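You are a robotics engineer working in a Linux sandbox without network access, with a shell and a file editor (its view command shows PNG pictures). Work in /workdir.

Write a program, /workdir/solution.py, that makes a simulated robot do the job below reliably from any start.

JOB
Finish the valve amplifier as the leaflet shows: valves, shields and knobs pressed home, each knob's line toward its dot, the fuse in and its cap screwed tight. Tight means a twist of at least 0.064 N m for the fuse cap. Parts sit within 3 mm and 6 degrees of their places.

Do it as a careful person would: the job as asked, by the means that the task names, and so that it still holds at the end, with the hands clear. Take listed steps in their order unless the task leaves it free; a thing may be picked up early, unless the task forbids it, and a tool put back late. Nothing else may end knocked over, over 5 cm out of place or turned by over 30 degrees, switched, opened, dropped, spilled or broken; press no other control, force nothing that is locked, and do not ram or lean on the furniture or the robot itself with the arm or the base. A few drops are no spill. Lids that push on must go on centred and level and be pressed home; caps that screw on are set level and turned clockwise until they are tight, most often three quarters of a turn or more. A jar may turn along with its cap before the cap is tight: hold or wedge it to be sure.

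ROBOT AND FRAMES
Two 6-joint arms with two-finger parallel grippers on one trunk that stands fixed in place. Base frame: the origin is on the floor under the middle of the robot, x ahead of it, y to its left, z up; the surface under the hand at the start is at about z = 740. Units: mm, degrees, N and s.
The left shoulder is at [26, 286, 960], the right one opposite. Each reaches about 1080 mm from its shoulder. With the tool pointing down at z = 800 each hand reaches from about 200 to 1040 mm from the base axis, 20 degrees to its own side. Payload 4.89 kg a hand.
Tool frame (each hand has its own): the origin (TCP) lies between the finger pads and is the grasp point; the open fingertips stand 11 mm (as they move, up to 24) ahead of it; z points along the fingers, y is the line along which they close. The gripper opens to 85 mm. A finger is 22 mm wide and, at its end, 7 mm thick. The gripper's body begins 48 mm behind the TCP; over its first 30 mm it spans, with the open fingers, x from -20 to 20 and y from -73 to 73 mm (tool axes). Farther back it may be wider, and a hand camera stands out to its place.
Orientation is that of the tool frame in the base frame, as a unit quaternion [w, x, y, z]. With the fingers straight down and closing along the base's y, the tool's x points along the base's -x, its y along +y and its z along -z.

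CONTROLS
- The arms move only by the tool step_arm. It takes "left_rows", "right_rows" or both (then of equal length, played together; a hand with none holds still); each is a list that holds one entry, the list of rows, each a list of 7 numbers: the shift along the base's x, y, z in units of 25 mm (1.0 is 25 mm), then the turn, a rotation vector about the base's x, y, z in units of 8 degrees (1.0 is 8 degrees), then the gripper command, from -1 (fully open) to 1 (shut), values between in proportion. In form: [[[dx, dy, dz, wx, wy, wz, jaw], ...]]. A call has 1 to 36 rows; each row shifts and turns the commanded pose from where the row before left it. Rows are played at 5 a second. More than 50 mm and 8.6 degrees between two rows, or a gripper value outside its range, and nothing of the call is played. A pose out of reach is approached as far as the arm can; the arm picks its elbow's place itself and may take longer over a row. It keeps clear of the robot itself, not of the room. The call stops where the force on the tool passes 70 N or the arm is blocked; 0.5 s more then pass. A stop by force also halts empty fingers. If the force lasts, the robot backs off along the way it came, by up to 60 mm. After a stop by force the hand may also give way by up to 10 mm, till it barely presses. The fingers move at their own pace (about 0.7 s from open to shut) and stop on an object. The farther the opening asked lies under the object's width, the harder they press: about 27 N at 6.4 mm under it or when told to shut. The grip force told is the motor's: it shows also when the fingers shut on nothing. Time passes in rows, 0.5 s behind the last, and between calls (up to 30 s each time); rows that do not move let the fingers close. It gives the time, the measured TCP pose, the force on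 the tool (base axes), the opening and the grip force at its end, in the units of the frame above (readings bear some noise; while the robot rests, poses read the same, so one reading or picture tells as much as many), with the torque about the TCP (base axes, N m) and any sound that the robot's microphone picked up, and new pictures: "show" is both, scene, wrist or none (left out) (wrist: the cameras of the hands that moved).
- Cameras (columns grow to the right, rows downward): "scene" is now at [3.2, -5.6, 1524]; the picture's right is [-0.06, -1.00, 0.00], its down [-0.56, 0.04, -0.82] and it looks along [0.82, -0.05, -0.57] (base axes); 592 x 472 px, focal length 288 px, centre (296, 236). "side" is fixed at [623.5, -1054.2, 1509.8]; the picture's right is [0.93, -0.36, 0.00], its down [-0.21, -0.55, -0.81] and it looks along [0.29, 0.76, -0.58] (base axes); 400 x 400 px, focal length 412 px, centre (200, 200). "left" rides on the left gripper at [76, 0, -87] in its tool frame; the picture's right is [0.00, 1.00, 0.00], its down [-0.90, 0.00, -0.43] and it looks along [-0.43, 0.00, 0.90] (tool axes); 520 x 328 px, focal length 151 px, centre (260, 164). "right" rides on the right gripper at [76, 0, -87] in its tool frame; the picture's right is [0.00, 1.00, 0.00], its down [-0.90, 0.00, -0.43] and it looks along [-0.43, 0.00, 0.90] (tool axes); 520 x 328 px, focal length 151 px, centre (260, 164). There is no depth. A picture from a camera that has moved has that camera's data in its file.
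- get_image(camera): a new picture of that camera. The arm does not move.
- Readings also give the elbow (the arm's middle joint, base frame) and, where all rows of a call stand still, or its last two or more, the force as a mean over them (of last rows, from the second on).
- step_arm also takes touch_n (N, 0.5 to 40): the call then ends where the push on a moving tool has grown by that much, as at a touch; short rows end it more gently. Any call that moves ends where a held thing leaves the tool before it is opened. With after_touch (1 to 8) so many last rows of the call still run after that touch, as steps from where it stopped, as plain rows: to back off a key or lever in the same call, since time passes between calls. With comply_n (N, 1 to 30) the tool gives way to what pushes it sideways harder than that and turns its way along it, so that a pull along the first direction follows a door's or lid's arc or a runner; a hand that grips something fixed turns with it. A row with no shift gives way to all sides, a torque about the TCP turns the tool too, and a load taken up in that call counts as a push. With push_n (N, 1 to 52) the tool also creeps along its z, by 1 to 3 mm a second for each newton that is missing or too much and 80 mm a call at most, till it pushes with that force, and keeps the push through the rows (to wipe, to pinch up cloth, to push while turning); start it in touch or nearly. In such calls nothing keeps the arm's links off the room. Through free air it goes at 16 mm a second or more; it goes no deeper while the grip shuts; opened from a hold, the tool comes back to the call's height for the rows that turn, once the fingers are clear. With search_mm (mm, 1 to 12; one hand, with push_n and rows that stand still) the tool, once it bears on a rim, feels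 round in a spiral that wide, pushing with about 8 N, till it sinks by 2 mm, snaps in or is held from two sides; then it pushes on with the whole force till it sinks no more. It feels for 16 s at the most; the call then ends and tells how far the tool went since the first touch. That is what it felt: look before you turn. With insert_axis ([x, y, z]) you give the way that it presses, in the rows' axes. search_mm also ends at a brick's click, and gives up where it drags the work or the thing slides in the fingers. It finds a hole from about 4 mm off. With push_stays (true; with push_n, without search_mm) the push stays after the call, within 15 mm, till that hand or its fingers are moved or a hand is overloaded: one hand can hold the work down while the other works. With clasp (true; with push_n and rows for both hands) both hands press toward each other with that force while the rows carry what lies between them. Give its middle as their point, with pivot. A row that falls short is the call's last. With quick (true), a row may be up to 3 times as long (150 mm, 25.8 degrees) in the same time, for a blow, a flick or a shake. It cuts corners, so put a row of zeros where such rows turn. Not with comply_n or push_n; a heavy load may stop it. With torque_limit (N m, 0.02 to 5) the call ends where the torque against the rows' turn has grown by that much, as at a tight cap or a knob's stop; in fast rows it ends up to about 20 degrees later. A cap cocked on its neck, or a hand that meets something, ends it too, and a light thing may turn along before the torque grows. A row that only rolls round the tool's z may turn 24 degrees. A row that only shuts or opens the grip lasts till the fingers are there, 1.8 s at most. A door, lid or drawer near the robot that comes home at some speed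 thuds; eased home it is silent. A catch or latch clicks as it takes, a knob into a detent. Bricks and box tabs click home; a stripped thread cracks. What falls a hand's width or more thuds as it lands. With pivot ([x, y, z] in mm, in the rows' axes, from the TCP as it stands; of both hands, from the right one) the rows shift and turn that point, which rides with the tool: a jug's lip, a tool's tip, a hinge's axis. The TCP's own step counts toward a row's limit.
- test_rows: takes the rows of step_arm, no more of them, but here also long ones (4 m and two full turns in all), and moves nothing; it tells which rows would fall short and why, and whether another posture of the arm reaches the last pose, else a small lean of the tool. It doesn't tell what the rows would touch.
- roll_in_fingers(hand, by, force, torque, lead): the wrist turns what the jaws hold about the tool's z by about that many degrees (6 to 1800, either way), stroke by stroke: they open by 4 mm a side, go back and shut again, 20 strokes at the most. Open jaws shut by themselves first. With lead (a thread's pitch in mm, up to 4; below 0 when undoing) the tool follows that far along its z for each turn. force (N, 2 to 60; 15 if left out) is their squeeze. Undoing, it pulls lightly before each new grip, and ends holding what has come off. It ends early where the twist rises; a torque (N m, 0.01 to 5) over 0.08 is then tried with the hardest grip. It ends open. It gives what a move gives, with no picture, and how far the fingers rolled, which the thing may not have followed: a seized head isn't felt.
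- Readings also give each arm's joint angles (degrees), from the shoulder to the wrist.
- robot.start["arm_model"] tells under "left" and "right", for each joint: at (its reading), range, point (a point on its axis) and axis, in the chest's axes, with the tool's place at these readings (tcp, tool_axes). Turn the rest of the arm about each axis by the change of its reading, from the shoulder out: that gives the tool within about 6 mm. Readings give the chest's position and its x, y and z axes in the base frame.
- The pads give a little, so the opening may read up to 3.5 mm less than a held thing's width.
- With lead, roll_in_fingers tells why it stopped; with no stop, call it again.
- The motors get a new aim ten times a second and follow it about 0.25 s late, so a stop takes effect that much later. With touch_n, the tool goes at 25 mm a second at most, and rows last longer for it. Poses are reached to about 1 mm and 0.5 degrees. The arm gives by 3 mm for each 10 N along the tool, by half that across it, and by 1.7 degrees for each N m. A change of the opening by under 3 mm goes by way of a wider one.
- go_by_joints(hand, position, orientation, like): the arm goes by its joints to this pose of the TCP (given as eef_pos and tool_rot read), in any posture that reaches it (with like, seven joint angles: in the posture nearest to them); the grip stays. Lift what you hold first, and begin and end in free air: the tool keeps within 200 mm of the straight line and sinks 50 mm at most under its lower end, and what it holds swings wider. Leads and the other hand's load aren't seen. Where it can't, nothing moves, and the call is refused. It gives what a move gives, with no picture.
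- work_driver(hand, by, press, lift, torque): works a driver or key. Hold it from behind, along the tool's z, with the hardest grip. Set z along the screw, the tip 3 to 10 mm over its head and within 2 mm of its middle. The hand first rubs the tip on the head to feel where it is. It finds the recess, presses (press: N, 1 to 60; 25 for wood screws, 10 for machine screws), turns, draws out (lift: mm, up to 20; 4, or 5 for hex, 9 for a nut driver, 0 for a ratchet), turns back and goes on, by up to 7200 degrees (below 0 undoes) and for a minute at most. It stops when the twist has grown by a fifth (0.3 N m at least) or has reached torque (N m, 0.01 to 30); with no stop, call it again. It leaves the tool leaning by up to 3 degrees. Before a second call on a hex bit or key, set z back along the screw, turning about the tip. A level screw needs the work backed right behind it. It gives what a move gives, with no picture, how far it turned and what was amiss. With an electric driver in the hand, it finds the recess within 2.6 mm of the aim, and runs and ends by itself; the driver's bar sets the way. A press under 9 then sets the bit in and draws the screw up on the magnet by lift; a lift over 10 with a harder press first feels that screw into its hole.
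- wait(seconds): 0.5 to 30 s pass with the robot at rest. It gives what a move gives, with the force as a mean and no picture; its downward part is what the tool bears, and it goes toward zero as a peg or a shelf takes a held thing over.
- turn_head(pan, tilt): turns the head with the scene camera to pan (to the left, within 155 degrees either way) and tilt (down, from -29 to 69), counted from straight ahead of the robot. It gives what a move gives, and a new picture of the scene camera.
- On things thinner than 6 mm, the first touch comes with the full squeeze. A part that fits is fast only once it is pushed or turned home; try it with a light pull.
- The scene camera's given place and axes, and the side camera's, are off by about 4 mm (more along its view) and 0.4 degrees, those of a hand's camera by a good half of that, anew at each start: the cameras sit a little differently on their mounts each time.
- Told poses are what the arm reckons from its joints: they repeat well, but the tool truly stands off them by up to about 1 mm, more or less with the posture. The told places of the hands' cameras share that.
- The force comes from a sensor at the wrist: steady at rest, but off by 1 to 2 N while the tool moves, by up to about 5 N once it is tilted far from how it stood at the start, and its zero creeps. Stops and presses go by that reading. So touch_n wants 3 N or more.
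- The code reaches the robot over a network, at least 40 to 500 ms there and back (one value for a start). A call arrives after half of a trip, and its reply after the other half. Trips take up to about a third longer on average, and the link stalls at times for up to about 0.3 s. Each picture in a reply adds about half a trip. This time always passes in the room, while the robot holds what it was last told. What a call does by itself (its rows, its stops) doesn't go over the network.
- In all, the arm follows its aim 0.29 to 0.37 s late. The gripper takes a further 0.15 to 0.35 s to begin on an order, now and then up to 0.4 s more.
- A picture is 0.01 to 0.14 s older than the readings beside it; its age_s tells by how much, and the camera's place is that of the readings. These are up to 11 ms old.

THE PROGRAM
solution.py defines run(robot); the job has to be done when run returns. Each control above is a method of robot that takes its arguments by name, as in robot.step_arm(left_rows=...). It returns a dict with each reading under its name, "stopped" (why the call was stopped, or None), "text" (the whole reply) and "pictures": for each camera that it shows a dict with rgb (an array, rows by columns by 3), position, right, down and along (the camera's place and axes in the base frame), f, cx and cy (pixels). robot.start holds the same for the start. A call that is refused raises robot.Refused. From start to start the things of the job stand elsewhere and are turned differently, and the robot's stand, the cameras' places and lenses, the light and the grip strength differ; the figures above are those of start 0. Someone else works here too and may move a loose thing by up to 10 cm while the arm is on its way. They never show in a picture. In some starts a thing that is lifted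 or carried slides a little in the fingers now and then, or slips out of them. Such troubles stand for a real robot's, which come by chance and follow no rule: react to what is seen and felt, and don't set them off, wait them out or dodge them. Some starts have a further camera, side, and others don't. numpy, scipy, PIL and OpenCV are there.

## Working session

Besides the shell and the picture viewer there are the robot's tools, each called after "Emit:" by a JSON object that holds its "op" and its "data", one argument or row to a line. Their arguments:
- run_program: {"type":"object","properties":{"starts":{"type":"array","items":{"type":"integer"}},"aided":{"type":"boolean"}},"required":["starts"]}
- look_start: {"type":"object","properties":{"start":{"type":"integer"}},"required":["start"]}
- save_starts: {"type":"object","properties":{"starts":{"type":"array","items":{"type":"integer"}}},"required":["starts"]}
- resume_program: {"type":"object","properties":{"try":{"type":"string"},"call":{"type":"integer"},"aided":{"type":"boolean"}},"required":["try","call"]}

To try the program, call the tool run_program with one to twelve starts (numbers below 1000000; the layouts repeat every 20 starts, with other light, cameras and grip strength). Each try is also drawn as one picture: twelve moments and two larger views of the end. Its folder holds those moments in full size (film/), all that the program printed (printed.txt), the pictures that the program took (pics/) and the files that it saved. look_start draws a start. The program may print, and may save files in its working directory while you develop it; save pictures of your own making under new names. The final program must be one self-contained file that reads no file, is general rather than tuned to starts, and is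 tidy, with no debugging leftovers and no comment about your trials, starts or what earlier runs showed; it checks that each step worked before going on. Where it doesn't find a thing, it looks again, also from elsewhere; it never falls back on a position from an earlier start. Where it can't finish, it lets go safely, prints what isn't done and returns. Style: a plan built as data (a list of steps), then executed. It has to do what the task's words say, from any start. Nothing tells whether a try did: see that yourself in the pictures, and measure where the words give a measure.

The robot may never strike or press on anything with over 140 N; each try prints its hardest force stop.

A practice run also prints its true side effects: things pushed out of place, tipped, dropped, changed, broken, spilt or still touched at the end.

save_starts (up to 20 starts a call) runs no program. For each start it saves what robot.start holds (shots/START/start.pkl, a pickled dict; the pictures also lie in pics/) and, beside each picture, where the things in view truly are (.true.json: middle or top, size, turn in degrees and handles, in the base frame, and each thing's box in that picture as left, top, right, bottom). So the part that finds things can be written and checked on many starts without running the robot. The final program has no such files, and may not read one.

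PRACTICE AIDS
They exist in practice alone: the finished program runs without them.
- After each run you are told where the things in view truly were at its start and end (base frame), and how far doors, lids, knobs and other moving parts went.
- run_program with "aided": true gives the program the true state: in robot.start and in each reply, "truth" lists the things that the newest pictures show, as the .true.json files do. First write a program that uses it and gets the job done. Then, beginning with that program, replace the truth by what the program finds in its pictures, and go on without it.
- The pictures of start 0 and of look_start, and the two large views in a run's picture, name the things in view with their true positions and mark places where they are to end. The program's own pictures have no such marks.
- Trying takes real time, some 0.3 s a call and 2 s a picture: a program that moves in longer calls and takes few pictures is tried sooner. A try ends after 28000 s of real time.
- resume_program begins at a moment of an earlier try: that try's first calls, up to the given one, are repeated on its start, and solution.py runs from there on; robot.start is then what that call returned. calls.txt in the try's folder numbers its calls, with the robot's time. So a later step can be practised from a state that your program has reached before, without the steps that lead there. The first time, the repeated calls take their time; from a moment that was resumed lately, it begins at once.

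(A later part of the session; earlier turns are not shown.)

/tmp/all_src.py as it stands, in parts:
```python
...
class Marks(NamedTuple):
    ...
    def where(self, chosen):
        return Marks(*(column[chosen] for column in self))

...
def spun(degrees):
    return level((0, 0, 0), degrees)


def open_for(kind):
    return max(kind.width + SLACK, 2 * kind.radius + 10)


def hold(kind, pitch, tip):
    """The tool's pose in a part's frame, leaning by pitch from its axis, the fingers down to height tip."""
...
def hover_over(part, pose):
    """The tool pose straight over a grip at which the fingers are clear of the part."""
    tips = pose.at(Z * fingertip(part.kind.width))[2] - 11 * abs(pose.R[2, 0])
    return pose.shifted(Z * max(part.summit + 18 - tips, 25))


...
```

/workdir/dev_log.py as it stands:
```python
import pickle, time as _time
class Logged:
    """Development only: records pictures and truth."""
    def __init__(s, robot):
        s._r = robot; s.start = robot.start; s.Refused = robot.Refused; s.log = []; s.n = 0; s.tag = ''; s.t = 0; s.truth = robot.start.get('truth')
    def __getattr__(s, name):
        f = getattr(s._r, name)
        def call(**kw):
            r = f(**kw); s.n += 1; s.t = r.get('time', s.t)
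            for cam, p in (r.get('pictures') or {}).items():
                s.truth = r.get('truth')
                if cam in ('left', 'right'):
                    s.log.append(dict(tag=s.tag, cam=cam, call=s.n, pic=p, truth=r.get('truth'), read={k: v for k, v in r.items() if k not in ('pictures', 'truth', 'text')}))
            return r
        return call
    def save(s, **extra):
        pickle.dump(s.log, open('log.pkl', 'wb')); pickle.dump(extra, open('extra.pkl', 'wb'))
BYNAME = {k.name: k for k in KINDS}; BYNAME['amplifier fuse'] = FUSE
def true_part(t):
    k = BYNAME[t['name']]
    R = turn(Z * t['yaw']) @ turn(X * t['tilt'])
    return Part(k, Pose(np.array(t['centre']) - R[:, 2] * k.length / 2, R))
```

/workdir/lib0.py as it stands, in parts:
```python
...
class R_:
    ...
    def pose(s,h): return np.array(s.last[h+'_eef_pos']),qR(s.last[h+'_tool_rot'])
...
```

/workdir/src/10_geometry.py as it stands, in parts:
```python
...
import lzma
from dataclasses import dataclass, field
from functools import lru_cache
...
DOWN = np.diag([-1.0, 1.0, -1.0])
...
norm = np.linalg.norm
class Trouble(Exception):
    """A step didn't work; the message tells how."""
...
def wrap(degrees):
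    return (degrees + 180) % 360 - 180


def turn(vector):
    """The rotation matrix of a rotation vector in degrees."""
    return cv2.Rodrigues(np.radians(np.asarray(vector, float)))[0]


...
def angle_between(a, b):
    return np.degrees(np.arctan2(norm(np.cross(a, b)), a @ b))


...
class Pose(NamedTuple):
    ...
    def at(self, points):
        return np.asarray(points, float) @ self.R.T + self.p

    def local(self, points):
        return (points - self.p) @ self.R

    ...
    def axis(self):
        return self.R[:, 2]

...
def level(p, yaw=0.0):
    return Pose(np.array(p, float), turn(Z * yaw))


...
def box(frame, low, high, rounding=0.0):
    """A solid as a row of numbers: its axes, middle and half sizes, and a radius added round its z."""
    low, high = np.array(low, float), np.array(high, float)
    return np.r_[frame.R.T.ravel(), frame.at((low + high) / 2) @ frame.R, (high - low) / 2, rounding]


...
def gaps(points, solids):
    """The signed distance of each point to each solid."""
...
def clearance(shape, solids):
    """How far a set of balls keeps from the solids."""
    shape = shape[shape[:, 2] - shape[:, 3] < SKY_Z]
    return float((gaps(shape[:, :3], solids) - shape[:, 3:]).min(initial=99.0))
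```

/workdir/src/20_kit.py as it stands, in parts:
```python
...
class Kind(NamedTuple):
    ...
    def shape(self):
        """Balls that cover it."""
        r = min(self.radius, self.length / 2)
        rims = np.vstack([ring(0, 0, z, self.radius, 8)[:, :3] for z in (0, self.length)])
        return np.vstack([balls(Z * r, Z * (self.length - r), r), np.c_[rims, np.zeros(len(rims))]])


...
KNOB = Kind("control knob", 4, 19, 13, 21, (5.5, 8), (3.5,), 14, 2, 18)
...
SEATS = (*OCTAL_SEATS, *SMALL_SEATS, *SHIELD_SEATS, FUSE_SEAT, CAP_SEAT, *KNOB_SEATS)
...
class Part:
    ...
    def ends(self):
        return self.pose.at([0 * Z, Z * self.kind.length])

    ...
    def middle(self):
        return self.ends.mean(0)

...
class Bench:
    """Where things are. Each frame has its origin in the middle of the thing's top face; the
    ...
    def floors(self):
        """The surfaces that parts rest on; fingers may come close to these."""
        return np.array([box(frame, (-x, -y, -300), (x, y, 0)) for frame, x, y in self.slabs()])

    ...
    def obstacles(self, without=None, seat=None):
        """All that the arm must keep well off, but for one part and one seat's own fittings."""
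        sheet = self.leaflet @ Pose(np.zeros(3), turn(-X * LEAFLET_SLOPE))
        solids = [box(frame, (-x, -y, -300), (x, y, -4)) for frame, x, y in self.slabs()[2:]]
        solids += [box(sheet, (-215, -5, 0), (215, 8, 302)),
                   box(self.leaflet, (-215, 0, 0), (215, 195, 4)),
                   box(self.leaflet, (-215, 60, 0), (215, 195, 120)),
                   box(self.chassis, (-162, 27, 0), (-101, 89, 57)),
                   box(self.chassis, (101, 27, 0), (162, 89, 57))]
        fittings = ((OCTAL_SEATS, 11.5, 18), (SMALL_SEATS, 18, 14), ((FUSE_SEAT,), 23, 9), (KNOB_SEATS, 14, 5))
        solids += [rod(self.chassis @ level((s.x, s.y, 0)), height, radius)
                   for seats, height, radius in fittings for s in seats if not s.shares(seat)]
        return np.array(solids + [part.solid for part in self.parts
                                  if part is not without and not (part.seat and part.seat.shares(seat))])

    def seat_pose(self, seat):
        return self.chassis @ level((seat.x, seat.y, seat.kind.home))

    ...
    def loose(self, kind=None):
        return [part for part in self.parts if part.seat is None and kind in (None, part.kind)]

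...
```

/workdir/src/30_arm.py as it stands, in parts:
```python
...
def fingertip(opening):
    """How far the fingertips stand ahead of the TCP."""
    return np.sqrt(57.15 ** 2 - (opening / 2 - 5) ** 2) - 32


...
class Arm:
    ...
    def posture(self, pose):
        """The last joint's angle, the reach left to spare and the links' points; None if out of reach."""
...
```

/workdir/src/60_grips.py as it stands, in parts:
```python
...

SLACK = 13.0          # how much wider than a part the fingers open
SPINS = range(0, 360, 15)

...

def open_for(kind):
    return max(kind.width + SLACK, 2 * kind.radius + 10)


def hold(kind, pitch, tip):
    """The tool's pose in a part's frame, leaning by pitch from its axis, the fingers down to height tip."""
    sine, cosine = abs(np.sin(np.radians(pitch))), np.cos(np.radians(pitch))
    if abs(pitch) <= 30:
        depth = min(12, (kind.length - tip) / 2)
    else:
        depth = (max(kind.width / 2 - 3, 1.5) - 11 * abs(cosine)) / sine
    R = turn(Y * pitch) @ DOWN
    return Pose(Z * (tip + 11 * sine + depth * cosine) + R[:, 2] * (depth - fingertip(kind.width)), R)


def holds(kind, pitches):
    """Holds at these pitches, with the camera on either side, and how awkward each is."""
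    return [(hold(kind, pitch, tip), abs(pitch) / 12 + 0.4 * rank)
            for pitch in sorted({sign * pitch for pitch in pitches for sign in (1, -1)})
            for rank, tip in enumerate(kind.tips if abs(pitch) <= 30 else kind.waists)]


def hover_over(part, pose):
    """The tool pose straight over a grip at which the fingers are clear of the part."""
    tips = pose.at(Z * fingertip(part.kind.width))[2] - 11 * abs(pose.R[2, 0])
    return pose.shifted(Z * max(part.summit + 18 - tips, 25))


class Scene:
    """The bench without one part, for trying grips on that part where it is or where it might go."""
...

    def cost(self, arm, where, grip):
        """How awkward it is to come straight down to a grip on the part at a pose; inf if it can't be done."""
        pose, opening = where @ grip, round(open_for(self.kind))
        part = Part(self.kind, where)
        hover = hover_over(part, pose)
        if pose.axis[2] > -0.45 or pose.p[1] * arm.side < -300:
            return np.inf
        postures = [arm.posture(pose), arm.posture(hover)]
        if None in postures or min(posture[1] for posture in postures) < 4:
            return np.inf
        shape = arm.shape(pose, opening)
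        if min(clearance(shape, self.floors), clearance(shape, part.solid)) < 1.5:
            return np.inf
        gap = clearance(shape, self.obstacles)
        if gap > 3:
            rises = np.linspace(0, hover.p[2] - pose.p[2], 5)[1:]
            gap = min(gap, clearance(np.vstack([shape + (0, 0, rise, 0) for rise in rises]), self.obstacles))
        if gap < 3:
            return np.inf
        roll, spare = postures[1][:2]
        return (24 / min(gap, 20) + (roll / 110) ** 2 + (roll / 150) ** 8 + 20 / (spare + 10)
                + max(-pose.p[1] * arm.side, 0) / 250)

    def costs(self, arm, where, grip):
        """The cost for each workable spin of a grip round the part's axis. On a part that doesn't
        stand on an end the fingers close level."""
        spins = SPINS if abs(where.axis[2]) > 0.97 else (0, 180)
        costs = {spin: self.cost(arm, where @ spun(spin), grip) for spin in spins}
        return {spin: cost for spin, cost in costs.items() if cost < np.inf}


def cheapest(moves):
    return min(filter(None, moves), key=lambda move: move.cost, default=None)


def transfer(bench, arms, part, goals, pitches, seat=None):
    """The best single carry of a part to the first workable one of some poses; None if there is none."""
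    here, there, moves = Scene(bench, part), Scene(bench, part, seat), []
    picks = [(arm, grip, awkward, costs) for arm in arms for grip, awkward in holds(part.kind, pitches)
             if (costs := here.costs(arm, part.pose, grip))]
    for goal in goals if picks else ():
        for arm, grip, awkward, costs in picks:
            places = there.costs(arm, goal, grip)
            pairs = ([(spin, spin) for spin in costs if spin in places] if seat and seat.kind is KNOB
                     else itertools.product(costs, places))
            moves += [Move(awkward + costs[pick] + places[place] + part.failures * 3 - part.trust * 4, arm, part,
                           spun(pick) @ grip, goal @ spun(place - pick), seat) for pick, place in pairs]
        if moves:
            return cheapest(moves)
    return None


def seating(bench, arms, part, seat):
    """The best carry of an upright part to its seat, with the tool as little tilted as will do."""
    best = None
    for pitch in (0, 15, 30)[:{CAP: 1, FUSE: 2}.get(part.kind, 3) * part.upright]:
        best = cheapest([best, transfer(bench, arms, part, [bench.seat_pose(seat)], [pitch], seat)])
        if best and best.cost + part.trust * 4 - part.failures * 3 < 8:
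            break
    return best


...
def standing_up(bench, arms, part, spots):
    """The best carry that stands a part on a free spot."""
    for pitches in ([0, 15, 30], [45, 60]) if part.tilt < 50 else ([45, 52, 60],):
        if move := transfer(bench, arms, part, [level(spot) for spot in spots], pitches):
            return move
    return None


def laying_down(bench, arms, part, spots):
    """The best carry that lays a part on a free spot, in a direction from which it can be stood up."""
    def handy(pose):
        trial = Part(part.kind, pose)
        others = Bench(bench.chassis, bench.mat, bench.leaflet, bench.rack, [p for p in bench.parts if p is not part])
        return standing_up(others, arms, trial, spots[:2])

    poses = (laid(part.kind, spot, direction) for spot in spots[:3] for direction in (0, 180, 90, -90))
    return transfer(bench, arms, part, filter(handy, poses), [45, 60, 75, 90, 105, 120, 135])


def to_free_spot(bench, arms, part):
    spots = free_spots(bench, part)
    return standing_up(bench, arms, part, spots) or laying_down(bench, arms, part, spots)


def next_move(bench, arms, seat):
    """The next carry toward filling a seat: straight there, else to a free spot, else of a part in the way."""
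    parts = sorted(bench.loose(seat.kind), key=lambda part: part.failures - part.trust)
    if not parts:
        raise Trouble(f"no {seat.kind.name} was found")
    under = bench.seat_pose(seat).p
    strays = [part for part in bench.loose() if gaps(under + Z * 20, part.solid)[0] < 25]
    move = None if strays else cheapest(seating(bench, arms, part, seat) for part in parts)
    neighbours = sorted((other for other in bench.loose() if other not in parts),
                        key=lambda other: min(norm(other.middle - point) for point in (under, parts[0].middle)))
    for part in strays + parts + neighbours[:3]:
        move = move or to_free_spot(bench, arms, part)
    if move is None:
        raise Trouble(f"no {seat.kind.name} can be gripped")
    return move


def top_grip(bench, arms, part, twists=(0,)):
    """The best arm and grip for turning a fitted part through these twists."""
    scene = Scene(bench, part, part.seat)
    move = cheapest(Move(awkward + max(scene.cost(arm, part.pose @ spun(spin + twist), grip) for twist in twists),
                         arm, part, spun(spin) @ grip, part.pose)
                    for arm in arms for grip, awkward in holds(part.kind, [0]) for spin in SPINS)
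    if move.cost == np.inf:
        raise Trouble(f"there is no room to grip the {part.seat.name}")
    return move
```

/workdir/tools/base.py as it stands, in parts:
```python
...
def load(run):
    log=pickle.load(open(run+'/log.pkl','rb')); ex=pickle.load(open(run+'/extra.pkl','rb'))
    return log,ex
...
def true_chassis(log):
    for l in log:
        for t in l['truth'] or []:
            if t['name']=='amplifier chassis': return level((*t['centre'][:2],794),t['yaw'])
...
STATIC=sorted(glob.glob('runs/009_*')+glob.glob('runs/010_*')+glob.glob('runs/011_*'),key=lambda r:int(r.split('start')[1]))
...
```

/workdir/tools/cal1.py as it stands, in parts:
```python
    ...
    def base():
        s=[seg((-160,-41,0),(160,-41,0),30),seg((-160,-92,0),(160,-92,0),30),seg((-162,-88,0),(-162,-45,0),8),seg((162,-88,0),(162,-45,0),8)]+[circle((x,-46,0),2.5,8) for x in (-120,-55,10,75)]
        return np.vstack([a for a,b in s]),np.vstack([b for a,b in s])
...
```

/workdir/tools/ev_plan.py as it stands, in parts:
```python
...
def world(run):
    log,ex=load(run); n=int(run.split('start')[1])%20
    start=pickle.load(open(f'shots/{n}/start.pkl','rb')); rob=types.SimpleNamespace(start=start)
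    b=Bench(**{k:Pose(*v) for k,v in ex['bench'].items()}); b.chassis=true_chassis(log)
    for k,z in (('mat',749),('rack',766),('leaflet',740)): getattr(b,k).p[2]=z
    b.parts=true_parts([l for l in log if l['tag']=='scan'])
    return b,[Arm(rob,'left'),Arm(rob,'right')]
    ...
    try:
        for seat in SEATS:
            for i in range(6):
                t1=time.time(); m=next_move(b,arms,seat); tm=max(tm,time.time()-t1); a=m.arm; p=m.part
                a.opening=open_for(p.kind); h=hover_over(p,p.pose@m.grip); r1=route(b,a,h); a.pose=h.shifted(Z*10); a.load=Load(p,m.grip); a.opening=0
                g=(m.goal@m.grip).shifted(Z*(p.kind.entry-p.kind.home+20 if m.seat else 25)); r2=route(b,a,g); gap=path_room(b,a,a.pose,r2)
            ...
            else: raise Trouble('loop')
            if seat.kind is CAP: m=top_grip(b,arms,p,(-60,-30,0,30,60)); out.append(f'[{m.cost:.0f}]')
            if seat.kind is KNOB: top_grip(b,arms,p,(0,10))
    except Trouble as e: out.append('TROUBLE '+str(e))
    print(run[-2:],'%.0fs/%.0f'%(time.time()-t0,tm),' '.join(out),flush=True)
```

```bash
cd /workdir && cat > tools/dbg_plan.py <<'E'
sys_argv=__import__('sys').argv
exec(open('/workdir/tools/ev_plan.py').read().split("if __name__")[0])
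def why(b,arm,part,pose):
    ps=arm.posture(pose)
    if pose.axis[2]>-.45: return 'flat'
    if pose.p[1]*arm.side<-300: return 'side'
    if ps is None: return 'reach'
    h=arm.posture(hover_over(part,pose))
    if h is None: return 'reachH'
    sh=arm.shape(pose,round(open_for(part.kind))); ob=b.obstacles(part); g=gaps(sh[:,:3],ob)-sh[:,3:]; i,j=np.unravel_index(g.argmin(),g.shape)
    return 'sp%.0f fl%.1f self%.1f ob%.1f(#%d %s)'%(min(ps[1],h[1]),clearance(sh,b.floors()),clearance(sh,part.solid),g.min(),j,pose.local(sh[i,:3]).round())
for a in sys_argv[1:]:
    n,x,y=a.split(','); b,arms=world([r for r in STATIC if r.endswith('t'+n)][0]); p=min(b.parts,key=lambda p:norm(p.middle[:2]-(float(x),float(y))))
    print(n,p.kind.name,p.ends.round(),'tilt',round(p.tilt),'leaflet',b.leaflet.p.round(),'chassis',b.chassis.p,[(q.kind.name,q.middle.round()) for q in b.parts if q is not p and norm(q.middle-p.middle)<90])
    arm=arms[int(p.middle[1]<0)]
    for pit in ((0,15,-15,30,-30) if p.upright else (45,-45,60,-60,75,-75,90,-90,105,-105,120,-120,135,-135)):
        for tip in (p.kind.tips if p.upright else p.kind.waists)[:1]:
            r=[why(b,arm,p,p.pose@spun(s)@hold(p.kind,pit,tip)) for s in ((0,90,180,270) if p.upright else (0,180))]
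            print('  ',pit,[x for x in r if x!='flat'])
E
python3 tools/dbg_plan.py 23,931,211 23,975,177 38,748,116; grep -A22 -E '^== (12|19) ' v/summ.txt | grep -E 'knob|==' | cut -c1-100
```

```text
23 power valve [[882. 212. 769.]
 [980. 210. 753.]] tilt 99 leaflet [920. -76. 740.] chassis [710. -70. 794.] [('power valve', array([975., 177., 755.]))]
   45 ['reach']
   -45 ['reach']
   60 ['reach']
   -60 ['reach']
   75 ['reach']
   -75 ['reach']
   90 ['reach']
   -90 ['reach']
   105 ['reach']
   -105 ['sp45 fl12.3 self5.5 ob-12.8(#18 [-11. -29.  23.])']
   120 ['reach']
   -120 ['sp110 fl12.2 self5.5 ob-10.7(#18 [-11. -29.  23.])']
   135 ['reach']
   -135 ['sp160 fl12.0 self5.5 ob-6.4(#18 [-11. -29.  23.])']
23 power valve [[ 925.  180.  756.]
 [1025.  174.  754.]] tilt 91 leaflet [920. -76. 740.] chassis [710. -70. 794.] [('power valve', array([931., 211., 761.]))]
   45 ['reach']
   -45 ['reach']
   60 ['reach']
   -60 ['reach']
   75 ['reach']
   -75 ['reach']
   90 ['reach']
   -90 ['reach']
   105 ['reach']
   -105 ['sp29 fl4.7 self5.5 ob-16.1(#2 [  4. -46. -34.])']
   120 ['reach']
   -120 ['sp87 fl4.5 self5.5 ob-14.5(#2 [ -4. -43. -26.])']
   135 ['reach']
   -135 ['sp123 fl-2.8 self5.5 ob-14.5(#18 [ 4. 34. 16.])']
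38 power valve [[747. 166. 765.]
 [749.  66. 763.]] tilt 91 leaflet [817. -28. 740.] chassis [610. -20. 794.] []
   45 ['sp57 fl-9.8 self5.5 ob-8.3(#1 [  5.  43. -26.])']
   -45 ['sp57 fl-9.8 self5.5 ob-8.3(#1 [ -5. -43. -26.])']
   60 ['sp92 fl-5.5 self5.5 ob-10.9(#5 [ -4.  51. -48.])']
   -60 ['sp92 fl-5.5 self5.5 ob-10.9(#5 [  4. -51. -48.])']
   75 ['sp125 fl-1.8 self5.5 ob-15.9(#5 [ -4.  55. -63.])']
   -75 ['sp125 fl-1.8 self5.5 ob-15.9(#5 [  5. -55. -63.])']
   90 ['sp158 fl-1.5 self5.6 ob-16.3(#5 [ -4.  55. -63.])']
   -90 ['sp158 fl-1.5 self5.6 ob-16.3(#5 [  4. -55. -63.])']
   105 ['sp186 fl-1.2 self5.5 ob-16.5(#5 [  5.  55. -63.])']
   -105 ['sp186 fl-1.2 self5.5 ob-16.5(#5 [ -5. -55. -63.])']
   120 ['sp210 fl-4.5 self5.5 ob-8.5(#5 [  4.  48. -41.])']
   -120 ['sp210 fl-4.5 self5.5 ob-8.5(#5 [ -4. -48. -41.])']
   135 ['sp226 fl-3.1 self5.5 ob-1.1(#5 [  4.  44. -26.])']
   -135 ['sp226 fl-3.1 self5.5 ob-7.9(#22 [ 81. -12. -99.])']
== 12 ['scene', 'right', 'left', 'side'] [504.2, 245.6, 1073.8] [633.2, -250.5, 1020.2] [-2.1, 45.6]
    control knob [562.0, -101.0, 749.0] [26.0, 26.0, 19.0] -53.0 0 [740.0, 759.0] 
    control knob [733.0, -498.0, 749.0] [26.0, 26.0, 19.0] 125.0 0 [740.0, 759.0] 
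    control knob [807.0, -507.0, 749.0] [26.0, 26.0, 19.0] -69.0 0 [740.0, 759.0] 
== 13 ['scene', 'right', 'left', 'side'] [649.6, 297.8, 1019.4] [556.7, -254.4, 1117.6] [3.1, 46.7] 
    control knob [518.0, -297.0, 749.0] [26.0, 26.0, 19.0] 28.0 0 [740.0, 759.0] 
    control knob [537.0, -95.0, 749.0] [26.0, 26.0, 19.0] -74.0 0 [740.0, 759.0] 
    control knob [629.0, -330.0, 758.0] [26.0, 26.0, 19.0] 176.0 0 [749.0, 768.0] 
    control knob [635.0, -259.0, 758.0] [26.0, 26.0, 19.0] 146.0 0 [749.0, 768.0] 
== 19 ['scene', 'right', 'left', 'side'] [640.7, 453.6, 1057.4] [539.9, -152.9, 1075.2] [12.4, 50.2]
    control knob [524.0, 143.0, 749.0] [26.0, 26.0, 19.0] -134.0 0 [740.0, 759.0] 
    control knob [840.0, -356.0, 749.0] [26.0, 26.0, 19.0] 87.0 0 [740.0, 759.0] 
    control knob [852.0, -122.0, 758.0] [26.0, 26.0, 19.0] -97.0 0 [749.0, 768.0] 
    control knob [934.0, -165.0, 752.0] [26.0, 26.0, 19.0] -102.0 98 [732.0, 771.0] 
```

```bash
cd /workdir && python3 - <<'E'
exec(open('/workdir/tools/ev_plan.py').read().split("if __name__")[0])
b,arms=world([r for r in STATIC if r.endswith('t32')][0]); print([p.middle for p in b.loose(KNOB)])
E
python3 tools/dbg_plan.py 32,1100,-300 39,934,-165
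```

```text
[array([ 562. , -101. ,  749.5]), array([ 807. , -507. ,  749.5]), array([ 733. , -498. ,  749.5]), array([892. , -28. , 758.5])]
32 valve shield [[ 950. -271.  749.]
 [ 950. -271.  812.]] tilt 0 leaflet [968. -21. 740.] chassis [760. -20. 794.] []
   0 ['sp5 fl31.5 self6.9 ob38.5(#2 [-11. -21.  23.])', 'sp5 fl31.5 self6.9 ob16.0(#2 [ 11. -33.  16.])', 'sp5 fl31.5 self6.9 ob16.2(#2 [ 81.  12. -99.])', 'sp5 fl31.5 self6.9 ob16.0(#2 [-11.  33.  16.])']
   15 ['reach', 'sp54 fl31.5 self6.5 ob17.3(#2 [ 11. -33.  16.])', 'sp50 fl31.5 self6.5 ob37.0(#2 [11. 21. 23.])', 'reach']
   -15 ['sp50 fl31.5 self6.5 ob37.0(#2 [-11. -21.  23.])', 'reach', 'reach', 'sp54 fl31.5 self6.5 ob17.3(#2 [-11.  33.  16.])']
   30 ['reach', 'sp95 fl31.3 self6.6 ob18.6(#2 [ 11. -33.  16.])', 'sp90 fl31.3 self6.6 ob36.3(#2 [11. 21. 23.])', 'reach']
   -30 ['sp90 fl31.3 self6.6 ob36.3(#2 [-11. -21.  23.])', 'reach', 'reach', 'sp95 fl31.3 self6.6 ob-9.4(#6 [ 81.  12. -99.])']
39 control knob [[ 925. -164.  753.]
 [ 943. -166.  751.]] tilt 98 leaflet [918.  72. 740.] chassis [710.  80. 794.] [('valve shield', array([ 954., -230.,  754.]))]
   45 ['reach']
   -45 ['reach']
   60 ['reach']
   -60 ['reach']
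   75 ['reach']
   -75 ['reach']
   90 ['reach']
   -90 ['reach']
   105 ['sp30 fl6.6 self5.2 ob-11.8(#2 [  9. -25. -21.])']
   -105 ['sp30 fl6.6 self5.2 ob-11.8(#2 [ -9.  25. -21.])']
   120 ['sp91 fl6.6 self5.0 ob-6.2(#2 [-11. -30.  17.])']
   -120 ['sp91 fl6.6 self5.0 ob-6.2(#2 [11. 30. 17.])']
   135 ['sp135 fl6.4 self5.1 ob-5.7(#2 [ 11. -31.   7.])']
   -135 ['sp135 fl6.4 self5.1 ob-5.7(#2 [-11.  31.   7.])']
```

```bash
cd /workdir && python3 tools/dbg_plan.py 32,892,-28 && python3 tools/show_marks.py 39,934,-175,752,close 23,950,190,760,close; python3 - <<'E'
exec(open('/workdir/tools/base.py').read())
for run in STATIC:
    log,ex=load(run); ch=true_chassis(log); b={k:Pose(*v) for k,v in ex['bench'].items()}
    t=[t for l in log for t in l['truth'] if 'leaf' in t['name'] or 'instr' in t['name']][:1]
    print(run[-2:],ch.local(b['leaflet'].p).round(),round(wrap(b['leaflet'].yaw-ch.yaw),1),[(ch.local(np.array(x['centre'])).round(),x['size'],x['yaw']) for x in t])
E
```

```text
32 control knob [[892. -28. 749.]
 [892. -28. 768.]] tilt 0 leaflet [968. -21. 740.] chassis [760. -20. 794.] []
   0 ['reach', 'reach', 'reach', 'reach']
   15 ['sp16 fl0.7 self5.2 ob4.7(#1 [ -5. -40. -25.])', 'reach', 'reach', 'sp57 fl6.7 self5.2 ob8.7(#1 [ -9. -25. -21.])']
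   -15 ['reach', 'sp57 fl6.7 self5.2 ob8.7(#1 [  9.  25. -21.])', 'sp16 fl0.7 self5.2 ob4.7(#1 [  5.  40. -25.])', 'reach']
   30 ['sp34 fl-2.7 self5.0 ob1.3(#1 [ -4. -40. -25.])', 'reach', 'reach', 'sp108 fl-2.5 self5.0 ob-0.8(#1 [ -9. -25. -21.])']
   -30 ['reach', 'sp108 fl-2.5 self5.0 ob-5.2(#12 [ 81.  12. -99.])', 'sp34 fl-2.7 self5.0 ob1.3(#1 [  4.  40. -25.])', 'reach']
20 [  1. 207. -54.] -0.2 [(array([  0., 303.,  79.]), [420.0, 193.0, 265.0], -90.0)]
21 [  8. 211. -54.] 1.1 [(array([  0., 303.,  79.]), [420.0, 193.0, 265.0], -90.0)]
22 [ 35. 214. -54.] -0.2 [(array([ 36., 309.,  79.]), [420.0, 193.0, 265.0], -90.0)]
23 [  6. 210. -54.] -0.4 [(array([  4., 307.,  79.]), [420.0, 193.0, 265.0], -91.0)]
24 [  2. 210. -54.] 0.1 [(array([ -8., 304.,  79.]), [420.0, 193.0, 265.0], -90.0)]
25 [  8. 208. -54.] -0.0 [(array([  0., 303.,  79.]), [420.0, 193.0, 265.0], -90.0)]
26 [ 16. 210. -54.] 0.3 [(array([ 17., 306.,  79.]), [420.0, 193.0, 265.0], 90.0)]
27 [ 11. 217. -54.] 0.7 [(array([ 10., 311.,  79.]), [420.0, 193.0, 265.0], -89.0)]
28 [ 22. 212. -54.] 0.5 [(array([ 21., 308.,  79.]), [420.0, 193.0, 265.0], -90.0)]
29 [ 11. 214. -54.] 0.3 [(array([-15., 308.,  79.]), [420.0, 193.0, 265.0], -90.0)]
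30 [ 14. 206. -54.] -0.1 [(array([  0., 303.,  79.]), [420.0, 193.0, 265.0], -90.0)]
31 [  6. 212. -54.] -0.7 [(array([ -4., 307.,  79.]), [420.0, 193.0, 265.0], -91.0)]
32 [  1. 208. -54.] -0.0 [(array([  0., 303.,  79.]), [420.0, 193.0, 265.0], -90.0)]
33 [ 18. 217. -54.] -0.8 [(array([ 20., 311.,  79.]), [420.0, 193.0, 265.0], -91.0)]
34 [ 15. 216. -54.] 0.2 [(array([-16., 311.,  79.]), [420.0, 193.0, 265.0], -90.0)]
35 [  2. 207. -54.] 0.1 [(array([  0., 303.,  79.]), [420.0, 193.0, 265.0], -90.0)]
36 [ 21. 215. -54.] 1.3 [(array([ 18., 311.,  79.]), [420.0, 193.0, 265.0], -89.0)]
37 [  8. 208. -54.] -0.0 [(array([  0., 303.,  79.]), [420.0, 193.0, 265.0], -90.0)]
38 [  8. 207. -54.] 0.1 [(array([  0., 303.,  79.]), [420.0, 193.0, 265.0], -90.0)]
39 [  8. 208. -54.] 0.2 [(array([  0., 303.,  79.]), [420.0, 193.0, 265.0], -90.0)]
```

View /workdir/v/a.png

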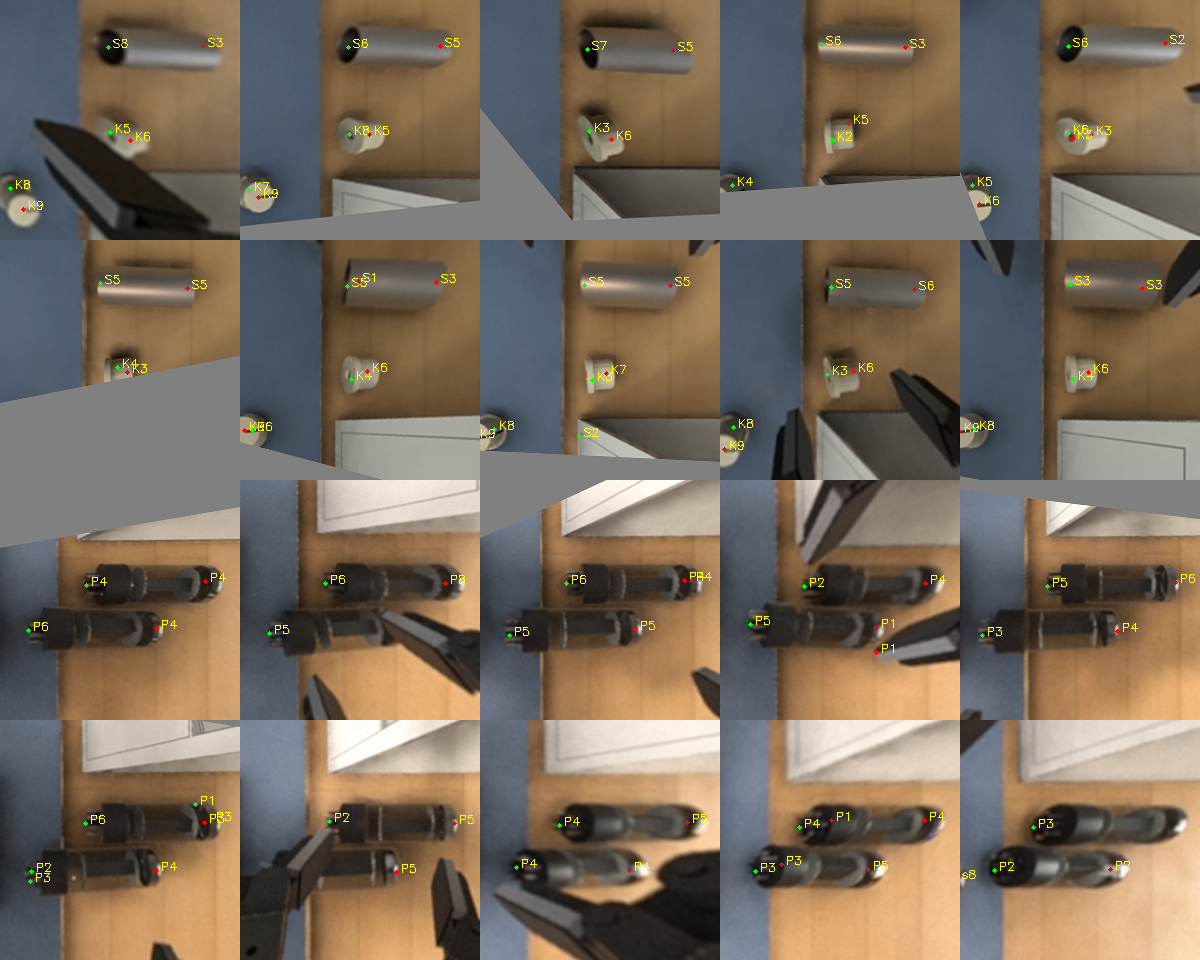

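```bash
cd /workdir && python3 - <<'E'
exec(open('/workdir/tools/ev_plan.py').read().split("if __name__")[0])
b,arms=world([r for r in STATIC if r.endswith('t32')][0])
for a in arms:
    print(a.base,a.upper,a.fore,a.knuckle,a.offset,a.hand)
    for p in ((892,-28,779),(950,-271,800),(1040*.94,-1040*.342,800),(1040*.94,1040*.342,800)):
        ps=a.posture(Pose(np.array(p),DOWN)); print(p,ps and np.round(ps[:2]))
m=pickle.load(open('shots/12/start.pkl','rb'))['arm_model']['right']; print(m)
E
```

```text
[ 60.  420.1 960. ] 425.03268491499546 392.0574601301592 99.88577827174599 -134.0196 242.10003518648406
(892, -28, 779) None
(950, -271, 800) None
(977.5999999999999, -355.68, 800) None
(977.5999999999999, 355.68, 800) None
[  60.  -419.9  960. ] 424.96637087829004 391.92327009316216 100.01193151122915 133.9748 242.0
(892, -28, 779) None
(950, -271, 800) [-1. 12.]
(977.5999999999999, -355.68, 800) None
(977.5999999999999, 355.68, 800) None
{'at': [3.53, 14.45, 0.0, 91.77, 106.21, 90.0, 3.56], 'range': [[-170.0, 170.0], [-95.0, 112.0], [0.0, 0.0], [2.0, 164.0], [-66.0, 273.0], [-170.0, 170.0], [-175.0, 175.0]], 'point': [[60.0, -420.0, 0.0], [51.5, -282.3, 0.0], [51.5, -282.3, 0.0], [165.5, -406.5, 411.5], [541.1, -383.3, 302.0], [533.3, -256.5, 302.0], [633.1, -250.4, 202.0]], 'axis': [[0.0, 0.0, 1.0], [-0.0616, 0.9981, 0.0], [0.0, 0.0, 0.0], [-0.0616, 0.9981, 0.0], [0.0616, -0.9981, 0.0], [-0.9981, -0.0616, 0.0002], [-0.0002, 0.0, -1.0]], 'slides': [False, False, False, False, False, False, False], 'tcp': [633.1, -250.4, 60.0], 'tool_axes': [[-1.0, 0.0005, 0.0002], [0.0005, 1.0, 0.0], [-0.0002, 0.0, -1.0]]}
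```

```bash
cd /workdir && python3 - <<'E'
def sub(p,a,b):
    s=open(p).read(); assert s.count(a)==1,(p,a,s.count(a)); open(p,'w').write(s.replace(a,b))
p='src/60_grips.py'
sub(p,'SLACK = 13.0          # how much wider than a part the fingers open\n','')
sub(p,'''def open_for(kind):
    return max(kind.width + SLACK, 2 * kind.radius + 10)


''','')
s=open(p).read()
a=s.index('def holds('); b=s.index('def hover_over')
s=s[:a]+'''def holds(kind, pitches, anywhere=False):
    """Firm holds at these pitches, with the camera on either side, and how awkward each is."""
    found = []
    for pitch in sorted({sign * pitch for pitch in pitches for sign in (1, -1)}):
        tips = kind.tips if abs(pitch) <= 30 else kind.waists
        for rank, tip in enumerate((*tips, *np.array([0.3, 0.66, 0.2, 0.12]) * kind.length) if anywhere else tips):
            grip = hold(kind, pitch, tip)
            x, _, z = grip.local(np.outer(np.arange(kind.length), Z)).T
            if ((abs(x) < 11) & (z < fingertip(kind.width))).sum() >= min(7, kind.width // 2):
                found.append((grip, abs(pitch) / 12 + 0.4 * rank))
    return found


'''+s[b:]
a=s.index('    def cost(self'); b=s.index('    def costs(self')
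s=s[:a]+'''    def stance(self, arm, where, grip):
        """How awkward it is to come straight down to a grip on the part at a pose (inf if it can't be
        done), and how far the fingers open for it."""
        pose, part = where @ grip, Part(self.kind, where)
        hover = hover_over(part, pose)
        if pose.axis[2] > -0.45 or pose.p[1] * arm.side < -300:
            return np.inf, None
        postures = [arm.posture(pose), arm.posture(hover)]
        if None in postures or min(posture[1] for posture in postures) < 4:
            return np.inf, None
        roll, spare = postures[1][:2]
        cost = (roll / 110) ** 2 + (roll / 150) ** 8 + 20 / (spare + 10) + max(-pose.p[1] * arm.side, 0) / 250
        for slack, extra in ((12, 0), (7, 5)):
            opening = round(2 * self.kind.radius + slack)
            shape = arm.shape(pose, opening)
            gap = clearance(shape, self.obstacles)
            if gap > 3 and min(clearance(shape, self.floors), clearance(shape, part.solid)) > 1.5:
                rises = np.linspace(0, hover.p[2] - pose.p[2], 5)[1:]
                gap = min(gap, clearance(np.vstack([shape + (0, 0, rise, 0) for rise in rises]), self.obstacles))
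                if gap > 3:
                    return cost + extra + 24 / min(gap, 20), opening
        return np.inf, None

'''+s[b:]
s=s.replace('self.cost(arm, where @ spun(spin), grip) for','self.stance(arm, where @ spun(spin), grip)[0] for')
s=s.replace('scene.cost(arm, part.pose @ spun(spin + twist), grip) for','scene.stance(arm, part.pose @ spun(spin + twist), grip)[0] for')
s=s.replace('def transfer(bench, arms, part, goals, pitches, seat=None):','def transfer(bench, arms, part, goals, grips, seat=None):')
s=s.replace('for grip, awkward in holds(part.kind, pitches)\n','for grip, awkward in grips\n')
s=s.replace('[bench.seat_pose(seat)], [pitch], seat)','[bench.seat_pose(seat)], holds(part.kind, [pitch]), seat)')
s=s.replace('for spot in spots], pitches):','for spot in spots], holds(part.kind, pitches)):')
s=s.replace('[45, 60, 75, 90, 105, 120, 135])','holds(part.kind, range(45, 136, 15), anywhere=True))')
s=s.replace('''        trial = Part(part.kind, pose)
        others = Bench(bench.chassis, bench.mat, bench.leaflet, bench.rack, [p for p in bench.parts if p is not part])
        return standing_up(others, arms, trial, spots[:2])
''','''        rest = replace(bench, parts=[other for other in bench.parts if other is not part])
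        return standing_up(rest, arms, Part(part.kind, pose), spots[:2])
''')
s=s.replace('''    neighbours = sorted((other for other in bench.loose() if other not in parts),
                        key=lambda other: min(norm(other.middle - point) for point in (under, parts[0].middle)))
    for part in strays + parts + neighbours[:3]:
''','''    nearby = {other: min(gaps(point, other.solid)[0] for point in (under, parts[0].middle))
              for other in bench.loose() if other not in parts}
    for part in strays + parts + [other for other in sorted(nearby, key=nearby.get) if nearby[other] < 100]:
''')
s=s.replace('def top_grip(','''def rescue(bench, arms):
    """A carry that takes a part away from where the fitted ones would hem it in; None if there is no such part."""
    for part in bench.loose():
        before = SEATS[:max(i for i, seat in enumerate(SEATS) if seat.kind is part.kind)]
        later = replace(bench, parts=[part] + [Part(seat.kind, bench.seat_pose(seat), seat) for seat in before])
        if norm(part.middle - bench.chassis.p) < 280:
            then = to_free_spot(later, arms, part)
            now = to_free_spot(replace(bench, parts=[part]), arms, part)
            if now and (then is None or then.cost > now.cost + 4) and (move := to_free_spot(bench, arms, part)):
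                return move
    return None


def top_grip(''')
open(p,'w').write(s)
sub('src/10_geometry.py','dataclass, field','dataclass, field, replace')
sub('src/20_kit.py','box(sheet, (-215, -5, 0), (215, 8, 302))','box(sheet, (-211, -4, 0), (211, 8, 300))')
sub('src/20_kit.py','(-215, 0, 0), (215, 195, 4)','(-211, 0, 0), (211, 195, 4)')
sub('src/20_kit.py','(-215, 60, 0), (215, 195, 120)','(-211, 60, 0), (211, 195, 120)')
p='tools/ev_plan.py'
s=open(p).read()
s=s.replace("    b.parts=true_parts","    t=[t for l in log for t in l['truth'] if 'leaf' in t['name'] or 'instr' in t['name']][0]; b.leaflet=level((*t['centre'][:2],740),t['yaw'])@level((0,-96.5,0))\n    b.parts=true_parts")
s=s.replace("for seat in SEATS:\n","for seat in (None,)+SEATS:\n").replace("m=next_move(b,arms,seat); tm=max(tm,time.time()-t1); a=m.arm","m=next_move(b,arms,seat) if seat else rescue(b,arms); tm=max(tm,time.time()-t1)\n                if not m: out.append('|'); break\n                a=m.arm")
s=s.replace("a.opening=open_for(p.kind); h=","a.opening=Scene(b,p).stance(a,p.pose,m.grip)[1]; h=").replace("a.opening=open_for(p.kind)","a.opening=2*p.kind.radius+10").replace("if seat.kind is","if seat and seat.kind is")
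s=s.replace("' '.join(out)","' '.join(o for o in out if o[0] in '>_T|' or '(' in o or float(o.split(':')[-1].strip('[]'))>7)")
open(p,'w').write(s)
E
export OPENBLAS_NUM_THREADS=1; timeout 550 python3 tools/ev_plan.py 0 > /tmp/e0 2>&1 & timeout 550 python3 tools/ev_plan.py 1 > /tmp/e1 2>&1; wait; cat /tmp/e0 /tmp/e1
```

```text
20 11s/5 |
22 12s/7 |
24 10s/4 | >Pl45:11 >Rl45:6 >Sr45:6 >Kr0:3
26 10s/3 | Kl0:8
28 15s/9 |
30 14s/7 |
32 18s/7 >Kr15:6 |
34 11s/5 |
36 15s/8 | >Pl45:6 >Kr45:6 >Kr45:6
38 9s/7 | _Pl120:19 >Pl52:7 >Pl60:9 TROUBLE no rectifier valve can be gripped
21 18s/11 | _Pl75:13 >Pl52:7
23 17s/9 >Kr0:3 | _Pl105:14 >Pl45:6 TROUBLE no power valve can be gripped
25 15s/9 |
27 9s/3 |
29 12s/6 | >Sr45:7
31 15s/8 | >Sr45:6 _Kr120:17 >Kr52:7
33 12s/6 | _Sr90:11 >Sl52:7
35 14s/7 | >Sr45:6 Kl15:8
37 11s/6 | >Sr45:7
39 14s/8 | >Pl45:6 _Sr105:12 >Sr45:7 _Kr120:27 >Kr52:7
```

```bash
cd /workdir && cat > tools/dbg_plan.py <<'E'
sys_argv=__import__('sys').argv
exec(open('/workdir/tools/ev_plan.py').read().split("if __name__")[0])
def why(b,arm,part,pose):
    ps=arm.posture(pose)
    if pose.axis[2]>-.45 or pose.p[1]*arm.side<-300 or ps is None: return
    h=arm.posture(hover_over(part,pose))
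    if h is None: return
    sh=arm.shape(pose,round(2*part.kind.radius+7)); ob=b.obstacles(part); g=gaps(sh[:,:3],ob)-sh[:,3:]; i,j=np.unravel_index(g.argmin(),g.shape)
    fl=clearance(sh,b.floors())
    return min(fl+1.5,g.min()),'%s roll%.0f sp%.0f fl%.1f self%.1f ob%.1f(#%d %s)'%(arm.name,ps[0],min(ps[1],h[1]),fl,clearance(sh,part.solid),g.min(),j,pose.local(sh[i,:3]).round())
for a in sys_argv[1:]:
    n,x,y,*rest=a.split(','); b,arms=world([r for r in STATIC if r.endswith('t'+n)][0]); p=min(b.parts,key=lambda p:norm(p.middle[:2]-(float(x),float(y))))
    if rest: b.parts=[p]
    print(n,p.kind.name,p.ends.round().tolist(),'tilt',round(p.tilt),'leaflet',b.leaflet.p.round(),'chassis',b.chassis.p,'rack',b.rack.p.round(),[(q.kind.name,q.middle.round()) for q in b.parts if q is not p and norm(q.middle-p.middle)<90])
    out=[]
    for g,aw in holds(p.kind,range(45,136,15),True):
        for arm in arms:
            for s in (0,180):
                r=why(b,arm,p,p.pose@spun(s)@g)
                if r: out.append((r[0],round(angle_between(-g.axis,Z)),g.p.round().tolist(),r[1]))
    for o in sorted(out)[::-1][:6]: print('  ',o[1:])
E
python3 tools/dbg_plan.py 23,975,177,x 38,881,223 38,748,116
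```

```text
23 power valve [[925.0, 180.0, 756.0], [1025.0, 174.0, 754.0]] tilt 91 leaflet [921. -72. 740.] chassis [710. -70. 794.] rack [734. 195. 766.] []
   (120, [-15.0, 0.0, 9.0], 'left roll4 sp114 fl4.5 self3.5 ob7.7(#2 [-11. -32.   6.])')
   (120, [-15.0, 0.0, 17.0], 'left roll4 sp107 fl4.4 self3.5 ob3.9(#2 [ -5. -42. -26.])')
   (105, [-14.0, 0.0, 16.0], 'left roll4 sp57 fl4.6 self3.5 ob-0.6(#2 [ -4. -41. -26.])')
   (135, [-13.0, 0.0, 3.0], 'left roll3 sp150 fl-2.3 self3.5 ob1.7(#0 [ 81. -12. -99.])')
   (135, [-13.0, 0.0, 11.0], 'left roll3 sp143 fl-2.4 self3.5 ob1.6(#0 [ 81. -12. -99.])')
   (135, [-13.0, 0.0, 21.0], 'left roll3 sp133 fl-2.6 self3.5 ob1.4(#0 [ 81. -12. -99.])')
38 rectifier valve [[841.0, 224.0, 756.0], [921.0, 222.0, 754.0]] tilt 91 leaflet [816. -20. 740.] chassis [610. -20. 794.] rack [634. 244. 766.] []
   (135, [-13.0, 0.0, 0.0], 'left roll3 sp245 fl-2.4 self3.5 ob-2.1(#2 [ -9. -26. -22.])')
   (135, [-13.0, 0.0, 7.0], 'left roll3 sp239 fl-2.5 self3.5 ob-5.5(#2 [ -4. -41. -26.])')
   (120, [-15.0, 0.0, 7.0], 'left roll4 sp210 fl4.4 self3.5 ob-9.2(#2 [ -5. -41. -26.])')
   (135, [-13.0, 0.0, 15.0], 'left roll3 sp231 fl-2.7 self3.5 ob-12.7(#2 [ -4. -41. -26.])')
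   (120, [-15.0, 0.0, 31.0], 'left roll3 sp186 fl4.0 self3.5 ob-13.6(#2 [  5. -47. -41.])')
   (135, [-13.0, 0.0, 25.0], 'left roll3 sp222 fl-2.8 self3.5 ob-14.6(#2 [ -5. -44. -33.])')
38 power valve [[747.0, 166.0, 765.0], [749.0, 66.0, 763.0]] tilt 91 leaflet [816. -20. 740.] chassis [610. -20. 794.] rack [634. 244. 766.] []
   (120, [15.0, 0.0, 9.0], 'left roll92 sp216 fl4.5 self3.5 ob10.0(#1 [11. 32.  6.])')
   (120, [15.0, 0.0, 17.0], 'left roll93 sp215 fl4.4 self3.5 ob5.7(#5 [  5.  41. -26.])')
   (135, [13.0, 0.0, 21.0], 'left roll88 sp228 fl4.1 self3.5 ob6.7(#1 [  4.  41. -26.])')
   (135, [13.0, 0.0, 11.0], 'left roll87 sp229 fl4.2 self3.5 ob3.8(#22 [-42.   6. -97.])')
   (105, [14.0, 0.0, 16.0], 'left roll98 sp195 fl2.3 self3.5 ob1.0(#5 [  4.  41. -26.])')
   (105, [-14.0, 0.0, 16.0], 'left roll-82 sp195 fl2.3 self3.5 ob1.0(#5 [ -4. -41. -26.])')
```

```bash
cd /workdir && python3 - <<'E'
def sub(p,a,b):
    s=open(p).read(); assert s.count(a)==1,(p,a,s.count(a)); open(p,'w').write(s.replace(a,b))
p='src/60_grips.py'
s=open(p).read()
a=s.index('def hold('); b=s.index('def hover_over')
s=s[:a]+'''def hold(kind, pitch, tip, bite):
    """The tool's pose in a part's frame, leaning by pitch from its axis. The fingers come down to
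    height tip and, from the side, reach past the axis by bite."""
    sine, cosine = abs(np.sin(np.radians(pitch))), np.cos(np.radians(pitch))
    depth = min(12, (kind.length - tip) / 2) if abs(pitch) <= 30 else (bite - 11 * abs(cosine)) / sine
    R = turn(Y * pitch) @ DOWN
    return Pose(Z * (tip + 11 * sine + depth * cosine) + R[:, 2] * (depth - fingertip(kind.width)), R)


def holds(kind, pitches, anywhere=False):
    """Firm holds at these pitches, with the camera on either side, and how awkward each is. Those
    near an end, or with the fingertips alone, are for tight places."""
    found, bite = [], max(kind.width / 2 - 3, 1.5)
    for pitch in sorted({sign * pitch for pitch in pitches for sign in (1, -1)}):
        tips = kind.tips if abs(pitch) <= 30 else kind.waists
        tips += tuple(share * kind.length for share in (0.3, 0.66, 0.2, 0.12) if anywhere)
        for (rank, tip), shallow in itertools.product(enumerate(tips), range(1 + (anywhere and bite > 8))):
            grip = hold(kind, pitch, tip, 7.5 if shallow else bite)
            x, _, z = grip.local(np.outer(np.arange(kind.length), Z)).T
            if ((abs(x) < 11) & (z < fingertip(kind.width))).sum() >= min(7, kind.width // 2):
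                found.append((grip, abs(pitch) / 12 + 0.4 * rank + 3 * shallow))
    return found


'''+s[b:]
s=s.replace('''        """The cost for each workable spin of a grip round the part's axis. On a part that doesn't
        stand on an end the fingers close level."""
        spins = SPINS if abs(where.axis[2]) > 0.97 else (0, 180)
        costs = {spin: self.stance(arm, where @ spun(spin), grip)[0] for spin in spins}
''','''        """The cost for each workable spin of a grip round the part's axis. On a part that doesn't
        stand on an end the fingers close about level."""
        extras = dict.fromkeys(SPINS, 0) if abs(where.axis[2]) > 0.97 else {
            side + lean: abs(lean) / 4 for side in (0, 180) for lean in (0, -8, 8, -15, 15)}
        costs = {spin: extra + self.stance(arm, where @ spun(spin), grip)[0] for spin, extra in extras.items()}
''')
a=s.index('def next_move('); b=s.index('def rescue')
s=s[:a]+'''def unblocking(bench, arms, part, seat):
    """A carry of the nearest loose part that keeps the hand from another part, or from its seat."""
    others = sorted((other for other in bench.loose() if other is not part),
                    key=lambda other: min(gaps([part.middle, bench.seat_pose(seat).p], other.solid)))
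    for count, other in enumerate(others[:6], 1):
        cleared = replace(bench, parts=[p for p in bench.parts if p not in others[:count]])
        if seating(cleared, arms, part, seat) or (not part.upright and to_free_spot(cleared, arms, part)):
            return to_free_spot(bench, arms, other)
    return None


def next_move(bench, arms, seat):
    """The next carry toward filling a seat: straight there, else to a free spot, else of a part in the way."""
    parts = sorted(bench.loose(seat.kind), key=lambda part: part.failures - part.trust)
    if not parts:
        raise Trouble(f"no {seat.kind.name} was found")
    strays = [part for part in bench.loose() if gaps(bench.seat_pose(seat).at(Z * 20), part.solid)[0] < 25]
    move = None if strays else cheapest(seating(bench, arms, part, seat) for part in parts)
    for part in strays + parts:
        move = move or to_free_spot(bench, arms, part)
    for part in parts:
        move = move or unblocking(bench, arms, part, seat)
    if move is None:
        raise Trouble(f"no {seat.kind.name} can be gripped")
    return move


'''+s[b:]
s=s.replace("key=lambda other: min(gaps([part.middle, bench.seat_pose(seat).p], other.solid)))","key=lambda other: gaps([part.middle, bench.seat_pose(seat).p], other.solid).min())")
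open(p,'w').write(s)
E
export OPENBLAS_NUM_THREADS=1; timeout 550 python3 tools/ev_plan.py 0 23 21 31 33 > /tmp/e0 2>&1 & timeout 550 python3 tools/ev_plan.py 1 38 39 24 > /tmp/e1 2>&1; wait; cat /tmp/e0 /tmp/e1;  sed -i 's/for s in (0,180):/for s in (0,8,-8,15,-15,22,-22,180,188,172,165,195,202,158):/; s/g.p.round().tolist(),r/s,g.p.round().tolist(),r/' tools/dbg_plan.py; python3 tools/dbg_plan.py 38,881,223
```

```text
21 21s/12 | _Pl75:13 >Pl52:7
23 28s/10 >Kr0:3 | _Pl105:14 _Pl105:38 >Pl45:6 >Pl45:6 >Kr45:6
31 15s/8 | >Sr45:6 _Kr105:17 >Kr52:7
33 12s/5 | _Sr90:11 >Sl52:7
24 12s/5 | >Pl45:11 >Rl45:6 >Sr45:6 >Kr0:3
38 19s/11 | _Pl60:16 >Pl52:7 >Pl60:9 TROUBLE no rectifier valve can be gripped
39 17s/8 | >Pl45:6 _Sr105:12 >Sr45:7 _Kr120:27 >Kr52:7
38 rectifier valve [[841.0, 224.0, 756.0], [921.0, 222.0, 754.0]] tilt 91 leaflet [816. -20. 740.] chassis [610. -20. 794.] rack [634. 244. 766.] []
   (105, -22, [-19.0, 0.0, 14.0], 'left roll2 sp172 fl-0.6 self3.5 ob0.5(#2 [  5. -41. -26.])')
   (105, -22, [-19.0, 0.0, 38.0], 'left roll2 sp147 fl-1.1 self3.5 ob0.1(#2 [  5. -44. -33.])')
   (90, -22, [-17.0, 0.0, 27.0], 'left roll-4 sp95 fl-1.1 self4.3 ob0.0(#2 [  4. -41. -26.])')
   (105, -22, [-19.0, 0.0, 20.0], 'left roll2 sp165 fl-0.8 self3.5 ob-0.0(#2 [  5. -41. -26.])')
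   (90, -22, [-17.0, 0.0, 21.0], 'left roll-4 sp102 fl-1.0 self4.3 ob-0.2(#2 [  4. -41. -26.])')
   (105, -22, [-19.0, 0.0, 28.0], 'left roll2 sp157 fl-0.9 self3.5 ob-0.2(#2 [  5. -41. -26.])')
```

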